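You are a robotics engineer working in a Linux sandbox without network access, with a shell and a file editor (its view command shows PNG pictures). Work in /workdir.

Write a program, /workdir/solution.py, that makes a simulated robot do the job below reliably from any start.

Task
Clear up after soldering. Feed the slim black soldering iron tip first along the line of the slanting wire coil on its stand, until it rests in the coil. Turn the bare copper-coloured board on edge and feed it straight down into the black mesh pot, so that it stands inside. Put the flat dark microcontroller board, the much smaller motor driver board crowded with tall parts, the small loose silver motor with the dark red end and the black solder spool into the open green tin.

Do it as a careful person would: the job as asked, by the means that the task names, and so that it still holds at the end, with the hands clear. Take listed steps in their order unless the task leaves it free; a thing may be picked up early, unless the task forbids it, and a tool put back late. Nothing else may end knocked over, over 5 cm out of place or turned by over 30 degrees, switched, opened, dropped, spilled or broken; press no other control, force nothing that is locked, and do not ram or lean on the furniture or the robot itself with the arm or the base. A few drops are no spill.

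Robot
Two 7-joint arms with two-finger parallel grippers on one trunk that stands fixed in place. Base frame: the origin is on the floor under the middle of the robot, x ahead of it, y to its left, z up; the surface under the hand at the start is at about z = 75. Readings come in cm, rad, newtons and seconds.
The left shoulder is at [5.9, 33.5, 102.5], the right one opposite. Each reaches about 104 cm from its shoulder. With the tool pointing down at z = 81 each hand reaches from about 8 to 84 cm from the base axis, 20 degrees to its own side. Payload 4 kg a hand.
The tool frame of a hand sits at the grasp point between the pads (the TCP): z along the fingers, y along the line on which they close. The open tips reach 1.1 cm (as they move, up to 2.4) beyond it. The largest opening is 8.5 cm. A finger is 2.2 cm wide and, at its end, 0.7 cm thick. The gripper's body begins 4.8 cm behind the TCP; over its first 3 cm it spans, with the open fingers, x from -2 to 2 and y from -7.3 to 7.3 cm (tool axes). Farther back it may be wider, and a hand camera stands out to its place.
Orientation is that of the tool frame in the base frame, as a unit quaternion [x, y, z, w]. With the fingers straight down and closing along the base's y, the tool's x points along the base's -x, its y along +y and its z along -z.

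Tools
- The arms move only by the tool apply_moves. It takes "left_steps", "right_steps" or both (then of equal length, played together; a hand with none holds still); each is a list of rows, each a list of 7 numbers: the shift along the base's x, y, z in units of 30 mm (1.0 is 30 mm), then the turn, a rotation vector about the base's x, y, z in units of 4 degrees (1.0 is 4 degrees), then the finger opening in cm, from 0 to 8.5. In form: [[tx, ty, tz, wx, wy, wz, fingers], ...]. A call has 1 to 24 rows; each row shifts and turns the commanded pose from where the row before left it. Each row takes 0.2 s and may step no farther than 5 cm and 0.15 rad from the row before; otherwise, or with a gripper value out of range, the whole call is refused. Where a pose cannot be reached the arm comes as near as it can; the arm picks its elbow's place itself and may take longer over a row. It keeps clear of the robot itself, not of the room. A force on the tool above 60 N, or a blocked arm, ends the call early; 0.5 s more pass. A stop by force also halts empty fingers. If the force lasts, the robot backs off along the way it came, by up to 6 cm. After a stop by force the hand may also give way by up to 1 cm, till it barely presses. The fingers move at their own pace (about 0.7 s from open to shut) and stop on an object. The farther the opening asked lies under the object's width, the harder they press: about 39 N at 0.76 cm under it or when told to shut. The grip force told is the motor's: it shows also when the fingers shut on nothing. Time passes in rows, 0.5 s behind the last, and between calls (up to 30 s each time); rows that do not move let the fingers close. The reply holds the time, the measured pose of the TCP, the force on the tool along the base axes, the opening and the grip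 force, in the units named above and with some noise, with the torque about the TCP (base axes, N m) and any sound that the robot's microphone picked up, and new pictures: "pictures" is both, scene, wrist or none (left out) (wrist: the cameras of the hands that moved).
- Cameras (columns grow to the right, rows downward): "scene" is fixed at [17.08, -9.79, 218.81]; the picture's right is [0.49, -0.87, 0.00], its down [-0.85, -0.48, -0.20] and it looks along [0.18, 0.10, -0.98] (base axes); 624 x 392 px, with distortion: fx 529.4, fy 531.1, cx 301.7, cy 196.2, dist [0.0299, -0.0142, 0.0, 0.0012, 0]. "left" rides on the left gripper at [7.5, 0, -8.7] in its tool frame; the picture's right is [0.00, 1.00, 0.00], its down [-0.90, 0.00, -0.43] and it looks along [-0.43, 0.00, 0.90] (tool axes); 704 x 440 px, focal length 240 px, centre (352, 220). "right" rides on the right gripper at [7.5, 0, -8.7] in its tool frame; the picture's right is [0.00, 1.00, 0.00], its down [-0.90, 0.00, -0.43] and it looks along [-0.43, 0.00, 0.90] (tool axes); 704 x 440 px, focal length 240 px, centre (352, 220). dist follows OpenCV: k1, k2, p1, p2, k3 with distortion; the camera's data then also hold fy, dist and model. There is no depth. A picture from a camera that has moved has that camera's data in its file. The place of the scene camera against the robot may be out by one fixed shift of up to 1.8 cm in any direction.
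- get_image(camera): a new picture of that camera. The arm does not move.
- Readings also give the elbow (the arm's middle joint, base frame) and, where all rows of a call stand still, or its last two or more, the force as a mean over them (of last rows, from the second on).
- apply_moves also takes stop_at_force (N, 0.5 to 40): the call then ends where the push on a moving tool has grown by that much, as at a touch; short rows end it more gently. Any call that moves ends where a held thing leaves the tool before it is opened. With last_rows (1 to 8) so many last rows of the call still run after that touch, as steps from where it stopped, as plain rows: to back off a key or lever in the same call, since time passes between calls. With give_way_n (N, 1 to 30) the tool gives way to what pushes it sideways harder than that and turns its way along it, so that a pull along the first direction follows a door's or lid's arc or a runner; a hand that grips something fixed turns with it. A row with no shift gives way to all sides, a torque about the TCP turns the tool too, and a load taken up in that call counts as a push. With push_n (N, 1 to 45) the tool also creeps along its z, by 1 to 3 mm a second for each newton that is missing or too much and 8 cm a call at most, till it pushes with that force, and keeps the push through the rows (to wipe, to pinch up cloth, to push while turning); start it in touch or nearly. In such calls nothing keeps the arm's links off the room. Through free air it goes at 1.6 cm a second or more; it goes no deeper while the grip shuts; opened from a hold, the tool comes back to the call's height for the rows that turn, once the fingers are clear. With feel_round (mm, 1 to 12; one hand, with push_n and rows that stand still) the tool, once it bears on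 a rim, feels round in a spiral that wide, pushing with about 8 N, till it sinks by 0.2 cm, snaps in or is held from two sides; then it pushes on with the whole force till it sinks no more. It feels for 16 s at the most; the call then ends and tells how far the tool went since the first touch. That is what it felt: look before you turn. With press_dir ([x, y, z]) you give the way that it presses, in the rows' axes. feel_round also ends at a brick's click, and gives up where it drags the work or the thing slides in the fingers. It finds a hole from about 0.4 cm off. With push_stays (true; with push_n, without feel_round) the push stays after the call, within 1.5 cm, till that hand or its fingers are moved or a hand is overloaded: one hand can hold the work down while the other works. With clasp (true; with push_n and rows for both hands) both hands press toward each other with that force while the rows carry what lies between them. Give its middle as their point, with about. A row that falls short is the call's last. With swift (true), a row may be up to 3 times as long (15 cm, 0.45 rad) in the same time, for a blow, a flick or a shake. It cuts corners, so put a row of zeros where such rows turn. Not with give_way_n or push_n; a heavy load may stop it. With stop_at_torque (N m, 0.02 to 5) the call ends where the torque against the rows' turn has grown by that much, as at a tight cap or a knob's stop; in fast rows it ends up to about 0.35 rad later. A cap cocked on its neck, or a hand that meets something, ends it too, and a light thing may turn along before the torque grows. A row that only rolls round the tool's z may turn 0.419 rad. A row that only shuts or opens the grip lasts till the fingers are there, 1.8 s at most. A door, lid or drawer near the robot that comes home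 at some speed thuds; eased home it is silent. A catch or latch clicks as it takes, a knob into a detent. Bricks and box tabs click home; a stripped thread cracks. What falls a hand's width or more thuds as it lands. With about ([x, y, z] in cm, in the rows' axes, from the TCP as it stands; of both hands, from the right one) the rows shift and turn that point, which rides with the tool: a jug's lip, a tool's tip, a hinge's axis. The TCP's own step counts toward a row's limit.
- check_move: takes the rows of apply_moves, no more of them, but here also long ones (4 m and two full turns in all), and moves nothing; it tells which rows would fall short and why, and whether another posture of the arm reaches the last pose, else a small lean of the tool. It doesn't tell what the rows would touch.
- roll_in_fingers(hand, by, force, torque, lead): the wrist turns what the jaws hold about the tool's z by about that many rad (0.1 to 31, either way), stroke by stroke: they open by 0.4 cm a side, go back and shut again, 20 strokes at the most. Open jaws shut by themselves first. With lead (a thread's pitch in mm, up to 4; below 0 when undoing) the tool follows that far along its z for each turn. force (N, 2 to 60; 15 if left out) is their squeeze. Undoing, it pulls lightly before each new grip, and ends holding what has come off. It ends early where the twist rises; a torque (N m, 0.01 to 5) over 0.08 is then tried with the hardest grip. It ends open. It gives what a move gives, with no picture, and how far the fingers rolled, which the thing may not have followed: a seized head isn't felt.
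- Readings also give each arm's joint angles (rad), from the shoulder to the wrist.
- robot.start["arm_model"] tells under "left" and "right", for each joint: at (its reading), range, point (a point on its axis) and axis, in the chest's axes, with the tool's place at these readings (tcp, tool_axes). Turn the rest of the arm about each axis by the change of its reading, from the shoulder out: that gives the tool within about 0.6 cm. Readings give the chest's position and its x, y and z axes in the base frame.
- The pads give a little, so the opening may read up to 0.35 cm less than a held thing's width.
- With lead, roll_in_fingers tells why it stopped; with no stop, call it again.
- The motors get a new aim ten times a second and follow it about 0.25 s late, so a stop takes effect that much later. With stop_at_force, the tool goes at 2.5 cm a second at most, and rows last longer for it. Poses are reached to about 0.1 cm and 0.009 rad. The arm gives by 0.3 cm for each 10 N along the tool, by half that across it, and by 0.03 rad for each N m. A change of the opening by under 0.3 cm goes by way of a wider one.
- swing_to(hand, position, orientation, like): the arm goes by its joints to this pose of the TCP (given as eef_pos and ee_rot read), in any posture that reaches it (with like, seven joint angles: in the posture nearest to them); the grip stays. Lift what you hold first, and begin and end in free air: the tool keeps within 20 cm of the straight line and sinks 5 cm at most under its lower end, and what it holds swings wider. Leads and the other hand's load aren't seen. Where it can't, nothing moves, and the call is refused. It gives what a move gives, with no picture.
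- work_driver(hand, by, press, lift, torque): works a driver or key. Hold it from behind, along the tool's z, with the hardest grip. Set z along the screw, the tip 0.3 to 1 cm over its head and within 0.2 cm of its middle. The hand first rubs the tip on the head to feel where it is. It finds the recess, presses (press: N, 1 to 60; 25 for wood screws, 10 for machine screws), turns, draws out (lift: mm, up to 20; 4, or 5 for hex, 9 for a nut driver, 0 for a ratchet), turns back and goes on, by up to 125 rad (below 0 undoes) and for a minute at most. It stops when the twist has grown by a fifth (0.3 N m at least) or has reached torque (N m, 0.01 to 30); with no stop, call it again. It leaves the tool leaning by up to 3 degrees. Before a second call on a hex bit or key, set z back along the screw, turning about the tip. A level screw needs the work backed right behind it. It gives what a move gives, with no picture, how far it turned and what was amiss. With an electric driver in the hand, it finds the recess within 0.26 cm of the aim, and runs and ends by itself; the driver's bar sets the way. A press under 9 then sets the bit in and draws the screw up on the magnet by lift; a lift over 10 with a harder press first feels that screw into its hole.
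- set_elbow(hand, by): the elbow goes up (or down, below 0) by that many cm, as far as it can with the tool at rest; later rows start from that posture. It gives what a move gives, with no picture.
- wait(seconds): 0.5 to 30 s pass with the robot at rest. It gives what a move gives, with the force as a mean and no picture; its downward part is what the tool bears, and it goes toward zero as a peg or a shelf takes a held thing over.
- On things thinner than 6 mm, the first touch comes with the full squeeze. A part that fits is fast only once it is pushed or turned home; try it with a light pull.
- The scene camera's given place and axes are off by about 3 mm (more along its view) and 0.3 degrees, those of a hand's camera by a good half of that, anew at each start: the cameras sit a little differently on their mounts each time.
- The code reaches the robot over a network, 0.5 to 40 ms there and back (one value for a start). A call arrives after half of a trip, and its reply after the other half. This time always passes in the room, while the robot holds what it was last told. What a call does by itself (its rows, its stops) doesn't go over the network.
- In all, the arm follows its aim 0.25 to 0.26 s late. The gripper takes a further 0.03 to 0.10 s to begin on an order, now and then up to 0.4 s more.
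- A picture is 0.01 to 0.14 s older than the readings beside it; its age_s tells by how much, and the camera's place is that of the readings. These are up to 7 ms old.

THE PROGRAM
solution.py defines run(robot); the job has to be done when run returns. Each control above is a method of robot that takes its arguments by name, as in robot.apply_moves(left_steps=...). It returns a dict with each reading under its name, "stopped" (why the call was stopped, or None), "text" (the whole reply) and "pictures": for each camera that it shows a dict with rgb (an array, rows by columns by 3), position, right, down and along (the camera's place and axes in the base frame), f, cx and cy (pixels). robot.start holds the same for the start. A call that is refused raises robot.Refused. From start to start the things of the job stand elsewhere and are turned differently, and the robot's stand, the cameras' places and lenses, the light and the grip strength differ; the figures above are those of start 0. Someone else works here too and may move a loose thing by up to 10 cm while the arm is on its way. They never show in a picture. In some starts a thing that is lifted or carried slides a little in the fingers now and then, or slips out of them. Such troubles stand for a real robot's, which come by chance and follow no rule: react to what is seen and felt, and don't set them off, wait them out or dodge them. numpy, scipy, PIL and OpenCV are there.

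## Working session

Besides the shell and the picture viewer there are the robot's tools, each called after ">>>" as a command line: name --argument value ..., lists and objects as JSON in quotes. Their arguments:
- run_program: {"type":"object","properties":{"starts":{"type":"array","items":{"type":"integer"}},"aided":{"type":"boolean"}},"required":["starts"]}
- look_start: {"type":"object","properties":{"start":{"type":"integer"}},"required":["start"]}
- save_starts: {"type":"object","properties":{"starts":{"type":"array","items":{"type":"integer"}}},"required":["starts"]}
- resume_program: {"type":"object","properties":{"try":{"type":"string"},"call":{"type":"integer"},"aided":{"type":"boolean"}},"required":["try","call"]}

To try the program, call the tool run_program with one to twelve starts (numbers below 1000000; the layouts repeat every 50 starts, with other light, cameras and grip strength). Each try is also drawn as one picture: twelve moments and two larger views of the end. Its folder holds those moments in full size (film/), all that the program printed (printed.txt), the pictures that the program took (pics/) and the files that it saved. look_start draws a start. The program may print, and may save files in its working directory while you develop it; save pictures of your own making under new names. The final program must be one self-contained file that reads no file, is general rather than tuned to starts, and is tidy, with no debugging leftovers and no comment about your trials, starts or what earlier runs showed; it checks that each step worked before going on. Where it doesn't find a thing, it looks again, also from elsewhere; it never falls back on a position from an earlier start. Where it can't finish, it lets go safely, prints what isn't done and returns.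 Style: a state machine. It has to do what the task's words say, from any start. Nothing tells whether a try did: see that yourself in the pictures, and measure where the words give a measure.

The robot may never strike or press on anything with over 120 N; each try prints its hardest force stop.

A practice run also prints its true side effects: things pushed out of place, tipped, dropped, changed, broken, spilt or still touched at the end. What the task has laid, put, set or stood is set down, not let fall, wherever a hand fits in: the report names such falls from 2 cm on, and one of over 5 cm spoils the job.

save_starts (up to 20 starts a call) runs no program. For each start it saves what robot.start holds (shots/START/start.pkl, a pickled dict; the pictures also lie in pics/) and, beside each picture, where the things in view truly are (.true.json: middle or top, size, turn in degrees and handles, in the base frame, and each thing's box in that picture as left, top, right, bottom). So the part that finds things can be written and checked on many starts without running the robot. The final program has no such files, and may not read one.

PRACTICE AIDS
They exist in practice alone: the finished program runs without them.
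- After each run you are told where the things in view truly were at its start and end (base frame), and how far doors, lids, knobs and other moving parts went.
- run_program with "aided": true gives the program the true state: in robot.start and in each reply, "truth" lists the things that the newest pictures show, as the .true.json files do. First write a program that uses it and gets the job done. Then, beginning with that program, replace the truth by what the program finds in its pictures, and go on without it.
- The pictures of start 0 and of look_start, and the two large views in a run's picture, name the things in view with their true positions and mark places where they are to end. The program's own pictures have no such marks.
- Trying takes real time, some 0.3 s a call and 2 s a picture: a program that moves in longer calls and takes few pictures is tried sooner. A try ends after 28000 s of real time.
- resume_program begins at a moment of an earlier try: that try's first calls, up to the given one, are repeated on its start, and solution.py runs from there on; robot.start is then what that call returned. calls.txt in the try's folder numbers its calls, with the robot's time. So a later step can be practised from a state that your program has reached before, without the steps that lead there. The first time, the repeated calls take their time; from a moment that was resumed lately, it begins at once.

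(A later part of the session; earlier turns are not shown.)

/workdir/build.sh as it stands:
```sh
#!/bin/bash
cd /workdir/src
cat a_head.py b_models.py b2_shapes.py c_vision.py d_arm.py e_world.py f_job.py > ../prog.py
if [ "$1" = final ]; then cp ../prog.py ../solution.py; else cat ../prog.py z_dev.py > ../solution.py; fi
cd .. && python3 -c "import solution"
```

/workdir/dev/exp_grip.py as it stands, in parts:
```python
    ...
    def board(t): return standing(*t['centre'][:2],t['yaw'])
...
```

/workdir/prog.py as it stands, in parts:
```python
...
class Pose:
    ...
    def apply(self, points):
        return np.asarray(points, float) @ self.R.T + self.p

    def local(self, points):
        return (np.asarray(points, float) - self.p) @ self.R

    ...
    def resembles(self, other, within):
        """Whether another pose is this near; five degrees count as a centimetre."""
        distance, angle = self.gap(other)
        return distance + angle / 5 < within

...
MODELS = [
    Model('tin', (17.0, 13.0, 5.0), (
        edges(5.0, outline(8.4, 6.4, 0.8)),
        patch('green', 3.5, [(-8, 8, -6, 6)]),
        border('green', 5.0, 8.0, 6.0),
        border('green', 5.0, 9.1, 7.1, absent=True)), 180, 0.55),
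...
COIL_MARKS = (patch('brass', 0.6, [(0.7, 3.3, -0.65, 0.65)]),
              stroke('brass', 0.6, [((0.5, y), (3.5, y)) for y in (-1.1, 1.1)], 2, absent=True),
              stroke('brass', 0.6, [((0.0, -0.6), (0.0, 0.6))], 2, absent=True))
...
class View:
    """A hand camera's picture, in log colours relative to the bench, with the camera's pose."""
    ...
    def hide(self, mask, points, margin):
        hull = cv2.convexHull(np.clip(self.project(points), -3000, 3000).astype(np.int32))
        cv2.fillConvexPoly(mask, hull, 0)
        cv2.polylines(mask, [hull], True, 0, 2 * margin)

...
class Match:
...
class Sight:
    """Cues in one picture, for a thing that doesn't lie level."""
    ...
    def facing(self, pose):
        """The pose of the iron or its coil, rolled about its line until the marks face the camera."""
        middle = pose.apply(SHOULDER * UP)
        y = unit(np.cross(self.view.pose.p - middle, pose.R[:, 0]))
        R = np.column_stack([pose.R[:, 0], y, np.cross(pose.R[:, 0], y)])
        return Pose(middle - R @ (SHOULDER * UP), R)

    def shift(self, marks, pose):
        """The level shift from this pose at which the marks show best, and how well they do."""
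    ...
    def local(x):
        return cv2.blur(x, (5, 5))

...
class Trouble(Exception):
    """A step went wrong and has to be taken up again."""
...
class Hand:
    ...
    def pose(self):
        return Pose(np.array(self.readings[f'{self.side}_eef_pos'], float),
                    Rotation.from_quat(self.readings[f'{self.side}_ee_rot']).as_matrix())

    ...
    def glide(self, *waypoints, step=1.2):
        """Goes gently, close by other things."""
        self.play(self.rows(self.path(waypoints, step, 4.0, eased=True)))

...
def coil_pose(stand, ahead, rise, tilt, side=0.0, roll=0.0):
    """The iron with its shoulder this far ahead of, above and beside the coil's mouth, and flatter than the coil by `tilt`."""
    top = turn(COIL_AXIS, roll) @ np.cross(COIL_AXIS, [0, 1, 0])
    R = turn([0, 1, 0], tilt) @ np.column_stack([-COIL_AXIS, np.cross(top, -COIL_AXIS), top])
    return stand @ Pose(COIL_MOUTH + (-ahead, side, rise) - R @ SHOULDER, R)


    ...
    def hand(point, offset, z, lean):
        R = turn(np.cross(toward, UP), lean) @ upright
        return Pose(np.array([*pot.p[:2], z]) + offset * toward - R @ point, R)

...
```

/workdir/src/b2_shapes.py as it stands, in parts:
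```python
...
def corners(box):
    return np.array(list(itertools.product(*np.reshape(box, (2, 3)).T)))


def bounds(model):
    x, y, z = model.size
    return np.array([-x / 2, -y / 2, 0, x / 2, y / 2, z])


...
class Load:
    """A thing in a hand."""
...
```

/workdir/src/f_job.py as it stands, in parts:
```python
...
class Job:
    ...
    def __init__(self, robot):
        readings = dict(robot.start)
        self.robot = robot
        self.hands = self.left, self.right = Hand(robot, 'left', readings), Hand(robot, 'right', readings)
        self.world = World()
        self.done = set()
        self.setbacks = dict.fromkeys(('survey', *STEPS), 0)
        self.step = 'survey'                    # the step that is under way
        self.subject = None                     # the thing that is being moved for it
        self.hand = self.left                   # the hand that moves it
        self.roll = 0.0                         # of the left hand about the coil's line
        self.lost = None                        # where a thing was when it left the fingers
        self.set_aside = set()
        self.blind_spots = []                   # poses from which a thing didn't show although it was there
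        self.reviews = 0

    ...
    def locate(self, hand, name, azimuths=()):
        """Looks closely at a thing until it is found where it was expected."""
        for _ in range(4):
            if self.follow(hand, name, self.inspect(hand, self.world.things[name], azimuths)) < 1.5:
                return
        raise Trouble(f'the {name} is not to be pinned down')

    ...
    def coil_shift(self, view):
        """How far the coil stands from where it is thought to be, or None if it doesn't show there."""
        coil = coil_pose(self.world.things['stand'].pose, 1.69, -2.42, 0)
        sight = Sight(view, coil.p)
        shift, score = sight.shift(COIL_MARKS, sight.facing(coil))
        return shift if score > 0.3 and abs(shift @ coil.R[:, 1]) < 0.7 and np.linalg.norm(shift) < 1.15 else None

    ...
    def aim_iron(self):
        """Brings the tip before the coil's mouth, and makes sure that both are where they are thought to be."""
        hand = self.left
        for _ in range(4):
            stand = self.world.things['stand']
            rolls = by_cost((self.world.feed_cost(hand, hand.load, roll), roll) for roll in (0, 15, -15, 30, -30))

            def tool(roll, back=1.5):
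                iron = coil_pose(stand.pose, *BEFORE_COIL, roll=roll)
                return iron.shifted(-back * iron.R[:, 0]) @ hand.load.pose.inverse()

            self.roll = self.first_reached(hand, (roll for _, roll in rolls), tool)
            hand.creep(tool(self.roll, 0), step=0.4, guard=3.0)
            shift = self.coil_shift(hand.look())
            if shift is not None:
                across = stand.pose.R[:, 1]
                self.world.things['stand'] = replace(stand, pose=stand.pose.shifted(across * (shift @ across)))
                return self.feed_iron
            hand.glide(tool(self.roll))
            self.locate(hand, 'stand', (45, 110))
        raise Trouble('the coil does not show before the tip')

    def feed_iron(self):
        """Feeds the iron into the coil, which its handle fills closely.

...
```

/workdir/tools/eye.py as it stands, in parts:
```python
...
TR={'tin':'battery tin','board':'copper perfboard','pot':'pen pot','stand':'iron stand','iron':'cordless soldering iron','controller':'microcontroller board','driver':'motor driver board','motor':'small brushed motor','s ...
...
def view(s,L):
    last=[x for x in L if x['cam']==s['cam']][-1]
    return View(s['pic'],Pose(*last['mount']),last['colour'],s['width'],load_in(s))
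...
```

```bash
cd /workdir; cat tools/eye.py | head -30; cat > tools/coil.py <<'EOF'
from tools.eye import *
import glob,pickle,sys
for d in sorted(sum((glob.glob(p) for p in sys.argv[1:]),[])):
    prev=None
    for f in sorted(glob.glob(d+'/log*.pkl')):
        for s in pickle.load(open(f,'rb')):
            if s['tag']!='aim_iron' or not s['load']: continue
            T={k:Match(MODELS[v[0]],Pose(v[1],v[2]),1) for k,v in s['things'].items()}
            load=Load(MODELS[s['load'][0]],Pose(*s['load'][1:3]),s['load'][3])
            coil=coil_pose(T['stand'].pose,1.69,-2.42,0)
            if np.linalg.norm((Pose(*s['tool'])@load.pose).p-coil.p)>8: continue
            s['pic']['rgb']=cv2.imdecode(s['pic']['png'],1)
            o=[]
            for mask in (0,1):
                v=View(s['pic'],Pose(*s['mount']),s['colour'],s['width'],load)
                b=T.get('board')
                if mask and b and v.pose.local(b.pose.p)[2]>6: v.hide(v.past_fingers,b.pose.apply(corners(bounds(b.model))),4)
                sight=Sight(v,coil.p); sh,sc=sight.shift(COIL_MARKS,sight.facing(coil)); o.append(f'{sh[:2].round(2)} {sc:.2f}')
            t=s['truth'][TR['stand']]['centre']
            print(d[5:],s['n'],*o,'true',(np.array(t[:2])-T['stand'].pose.p[:2]).round(2))
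EOF
python3 -m tools.coil 'runs/03[6-9]*' 'runs/04[02]*' 2>&1 | cut -c1-150 | head -80
```

```text
import numpy as np,time,sys,os,pickle
from tools.dat import *
from prog import *
TR={'tin':'battery tin','board':'copper perfboard','pot':'pen pot','stand':'iron stand','iron':'cordless soldering iron','controller':'microcontroller board','driver':'motor driver board','motor':'small brushed motor','spool':'solder spool'}
def tpose(T,n):
    t=T[TR[n]]; return t['centre'][0],t['centre'][1],t['yaw']+(90 if n=='iron' else 0)
def err(m,T):
    x,y,a=tpose(T,m.model.name); return np.hypot(m.pose.p[0]-x,m.pose.p[1]-y),(wrap(m.pose.yaw-a,m.model.period) if m.model.period else 0)
I=Pose(np.zeros(3))
np.set_printoptions(precision=2,suppress=True,linewidth=200)
def load_in(s): return s['load'] and Load(MODELS[s['load'][0]],Pose(*s['load'][1:3]),s['load'][3])
def view(s,L):
    last=[x for x in L if x['cam']==s['cam']][-1]
    return View(s['pic'],Pose(*last['mount']),last['colour'],s['width'],load_in(s))
_log=log
def log(run):
    L=_log(run)
    if 'mount' not in L[0]:
        for cam in ('left','right'):
            M=[s for s in L if s['cam']==cam]
            for s in M: s['width']=float(np.clip(s['rd'][cam+'_grip_width'],0,8.5)); s['load']=None; s['mount']=(np.zeros(3),np.eye(3))
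            col=bench_colour([View(s['pic'],I,np.full(3,40.),s['width']) for s in M if s['tag']=='survey'])
            for s in M: s['colour']=col
    return L
036_start56 159 [-0.01  0.4 ] 0.71 [-0.01  0.4 ] 0.71 true [ 0.08 -0.04]
036_start59 127 [-0.04 -0.  ] 0.59 [-0.04 -0.  ] 0.59 true [0.02 0.02]
036_start64 173 [0.29 0.9 ] 0.63 [0.05 0.76] 0.77 true [-0.03  0.02]
036_start65 129 [-0.    0.19] 0.67 [-0.    0.19] 0.67 true [-0.04  0.01]
036_start66 129 [0.02 0.17] 0.72 [0.02 0.17] 0.72 true [ 0.07 -0.08]
036_start67 125 [0.01 0.85] 0.73 [0.01 0.85] 0.73 true [-0.03 -0.01]
037_start68 167 [-0.35  0.9 ] 0.33 [-0.07  0.53] 0.79 true [-0.01 -0.06]
037_start69 129 [ 0.05 -0.07] 0.59 [ 0.05 -0.07] 0.59 true [ 0.01 -0.01]
037_start71 128 [-0.03 -0.06] 0.62 [-0.03 -0.06] 0.62 true [ 0.02 -0.09]
037_start73 127 [-0.    0.39] 0.67 [-0.    0.39] 0.67 true [ 0.02 -0.01]
037_start74 124 [-0.07  0.42] 0.76 [-0.07  0.42] 0.76 true [-0.02 -0.04]
037_start75 129 [0.05 0.25] 0.63 [0.05 0.25] 0.63 true [ 0.1  -0.04]
038_start76 129 [-0.03  0.18] 0.54 [-0.03  0.18] 0.54 true [0.01 0.  ]
038_start77 127 [-0.16  0.29] 0.71 [-0.16  0.29] 0.71 true [-0.07 -0.05]
038_start78 126 [0.03 0.3 ] 0.78 [0.03 0.3 ] 0.78 true [0.07 0.02]
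038_start79 124 [-0.03  0.15] 0.80 [-0.03  0.15] 0.80 true [0.03 0.01]
038_start81 127 [0.   0.19] 0.72 [0.   0.19] 0.72 true [ 0.   -0.04]
038_start83 127 [-0.02  0.25] 0.74 [-0.02  0.25] 0.74 true [ 0.01 -0.01]
038_start85 155 [0.06 0.19] 0.71 [0.06 0.19] 0.71 true [0.06 0.03]
038_start86 130 [-0.02  0.8 ] 0.72 [-0.02  0.8 ] 0.72 true [-0.01 -0.01]
038_start88 126 [-0.2   0.01] 0.62 [-0.2   0.01] 0.62 true [-0.11 -0.01]
038_start89 201 [0.09 0.1 ] 0.62 [0.09 0.1 ] 0.62 true [0.05 0.  ]
039_start100 127 [-0.03  0.01] 0.74 [-0.03  0.01] 0.74 true [-0.  -0.1]
039_start101 155 [-0.04  0.3 ] 0.68 [-0.04  0.3 ] 0.68 true [ 0.03 -0.09]
039_start102 130 [0.04 0.4 ] 0.67 [0.04 0.4 ] 0.67 true [0.08 0.03]
039_start103 126 [-0.03  0.29] 0.82 [-0.03  0.29] 0.82 true [-0.02 -0.01]
039_start104 138 [-0.    0.37] 0.75 [-0.    0.37] 0.75 true [ 0.03 -0.03]
039_start105 128 [-0.01  0.42] 0.72 [-0.01  0.42] 0.72 true [0.02 0.03]
039_start106 127 [0.  0.5] 0.67 [0.  0.5] 0.67 true [0.01 0.02]
039_start107 131 [-0.06  0.42] 0.76 [-0.06  0.42] 0.76 true [ 0.   -0.01]
039_start108 130 [-0.05  0.11] 0.66 [-0.05  0.11] 0.66 true [ 0.08 -0.04]
039_start109 128 [-0.04  0.03] 0.55 [-0.04  0.03] 0.55 true [-0.02 -0.04]
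040_start110 153 [-0.04  0.25] 0.70 [-0.04  0.25] 0.70 true [ 0.01 -0.  ]
040_start111 126 [-0.17  0.21] 0.62 [-0.17  0.21] 0.62 true [-0.08 -0.05]
040_start112 129 [-0.02  0.44] 0.79 [-0.02  0.44] 0.79 true [-0.03 -0.04]
040_start113 129 [-0.04  0.22] 0.72 [-0.04  0.22] 0.72 true [ 0.   -0.05]
040_start114 129 [-0.04  0.24] 0.41 [-0.14  0.83] 0.63 true [ 0.02 -0.07]
040_start115 128 [-0.04  0.18] 0.75 [-0.04  0.18] 0.75 true [ 0.02 -0.05]
040_start116 155 [0.02 0.4 ] 0.63 [0.02 0.4 ] 0.63 true [0.   0.03]
040_start117 128 [0.05 0.88] 0.75 [-0.    0.41] 0.76 true [-0.04 -0.04]
040_start120 127 [-0.18  0.39] 0.70 [-0.18  0.39] 0.70 true [-0.06 -0.02]
040_start155 129 [0.   0.18] 0.67 [0.   0.18] 0.67 true [ 0.05 -0.02]
042_start112 126 [-0.04  0.29] 0.78 [-0.04  0.29] 0.78 true [-0.05 -0.02]
042_start113 143 [-0.1   0.32] 0.71 [-0.1   0.32] 0.71 true [-0.03 -0.06]
042_start118 127 [ 1.12 -1.12] 0.05 [-0.12 -0.4 ] 0.62 true [-0.03 -0.02]
042_start118 139 [ 0.96 -1.13] 0.04 [-0.23 -0.39] 0.57 true [-0.12  0.12]
042_start118 151 [ 1.03 -0.99] 0.08 [-0.21 -0.58] 0.61 true [-0.12  0.09]
042_start118 163 [ 1.04 -1.01] 0.08 [-0.23 -0.58] 0.60 true [-0.1   0.06]
042_start118 221 [-0.38  0.84] 0.38 [-0.06  0.83] 0.72 true [-0.01 -0.01]
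042_start119 128 [ 0.15 -0.02] 0.58 [ 0.15 -0.02] 0.58 true [0.05 0.05]
042_start121 129 [-0.18 -0.2 ] 0.61 [-0.18 -0.2 ] 0.61 true [-0.06 -0.07]
042_start122 128 [-0.06  0.16] 0.79 [-0.06  0.16] 0.79 true [ 0.02 -0.02]
042_start123 156 [0.03 0.8 ] 0.67 [0.03 0.8 ] 0.67 true [ 0.01 -0.04]
042_start124 127 [-0.04  0.18] 0.71 [-0.04  0.18] 0.71 true [ 0.01 -0.05]
042_start125 134 [-0.05  0.3 ] 0.68 [-0.05  0.3 ] 0.68 true [0.03 0.01]
042_start126 127 [-0.1  -0.02] 0.57 [-0.1  -0.02] 0.57 true [ 0.01 -0.03]
```

```bash
cd /workdir; cat > /tmp/e3.py <<'EOF'
from tools.ed import *
sub('f_job.py','''        coil = coil_pose(self.world.things['stand'].pose, 1.69, -2.42, 0)
        sight = Sight(view, coil.p)
''','''        coil, board = coil_pose(self.world.things['stand'].pose, 1.69, -2.42, 0), self.world.things.get('board')
        if board and view.pose.local(board.pose.p)[2] > 6:                  # its copper would pass for the coil's brass
            view.hide(view.past_fingers, board.pose.apply(corners(bounds(board.model))), 4)
        sight = Sight(view, coil.p)
''')
sub('f_job.py','''        hand = self.left
        for _ in range(4):
            stand = self.world.things['stand']
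''','''        hand, confirmed = self.left, False
        for _ in range(4):
            stand = self.world.things['stand']
''')
sub('f_job.py','''across * (shift @ across)))
                return self.feed_iron
            hand.glide(tool(self.roll))
            self.locate(hand, 'stand', (45, 110))
        raise Trouble('the coil does not show before the tip')
''','''across * (shift @ across)))
            if shift is not None or confirmed:
                return self.feed_iron
            hand.glide(tool(self.roll))
            self.locate(hand, 'stand', (45, 110))
            confirmed = stand.pose.resembles(self.world.things['stand'].pose, 0.7)
        raise Trouble('the stand does not stay put')
''')
EOF
python3 -c "exec(open('/tmp/e3.py').read())" && ./build.sh
```

```text
(no output)
```

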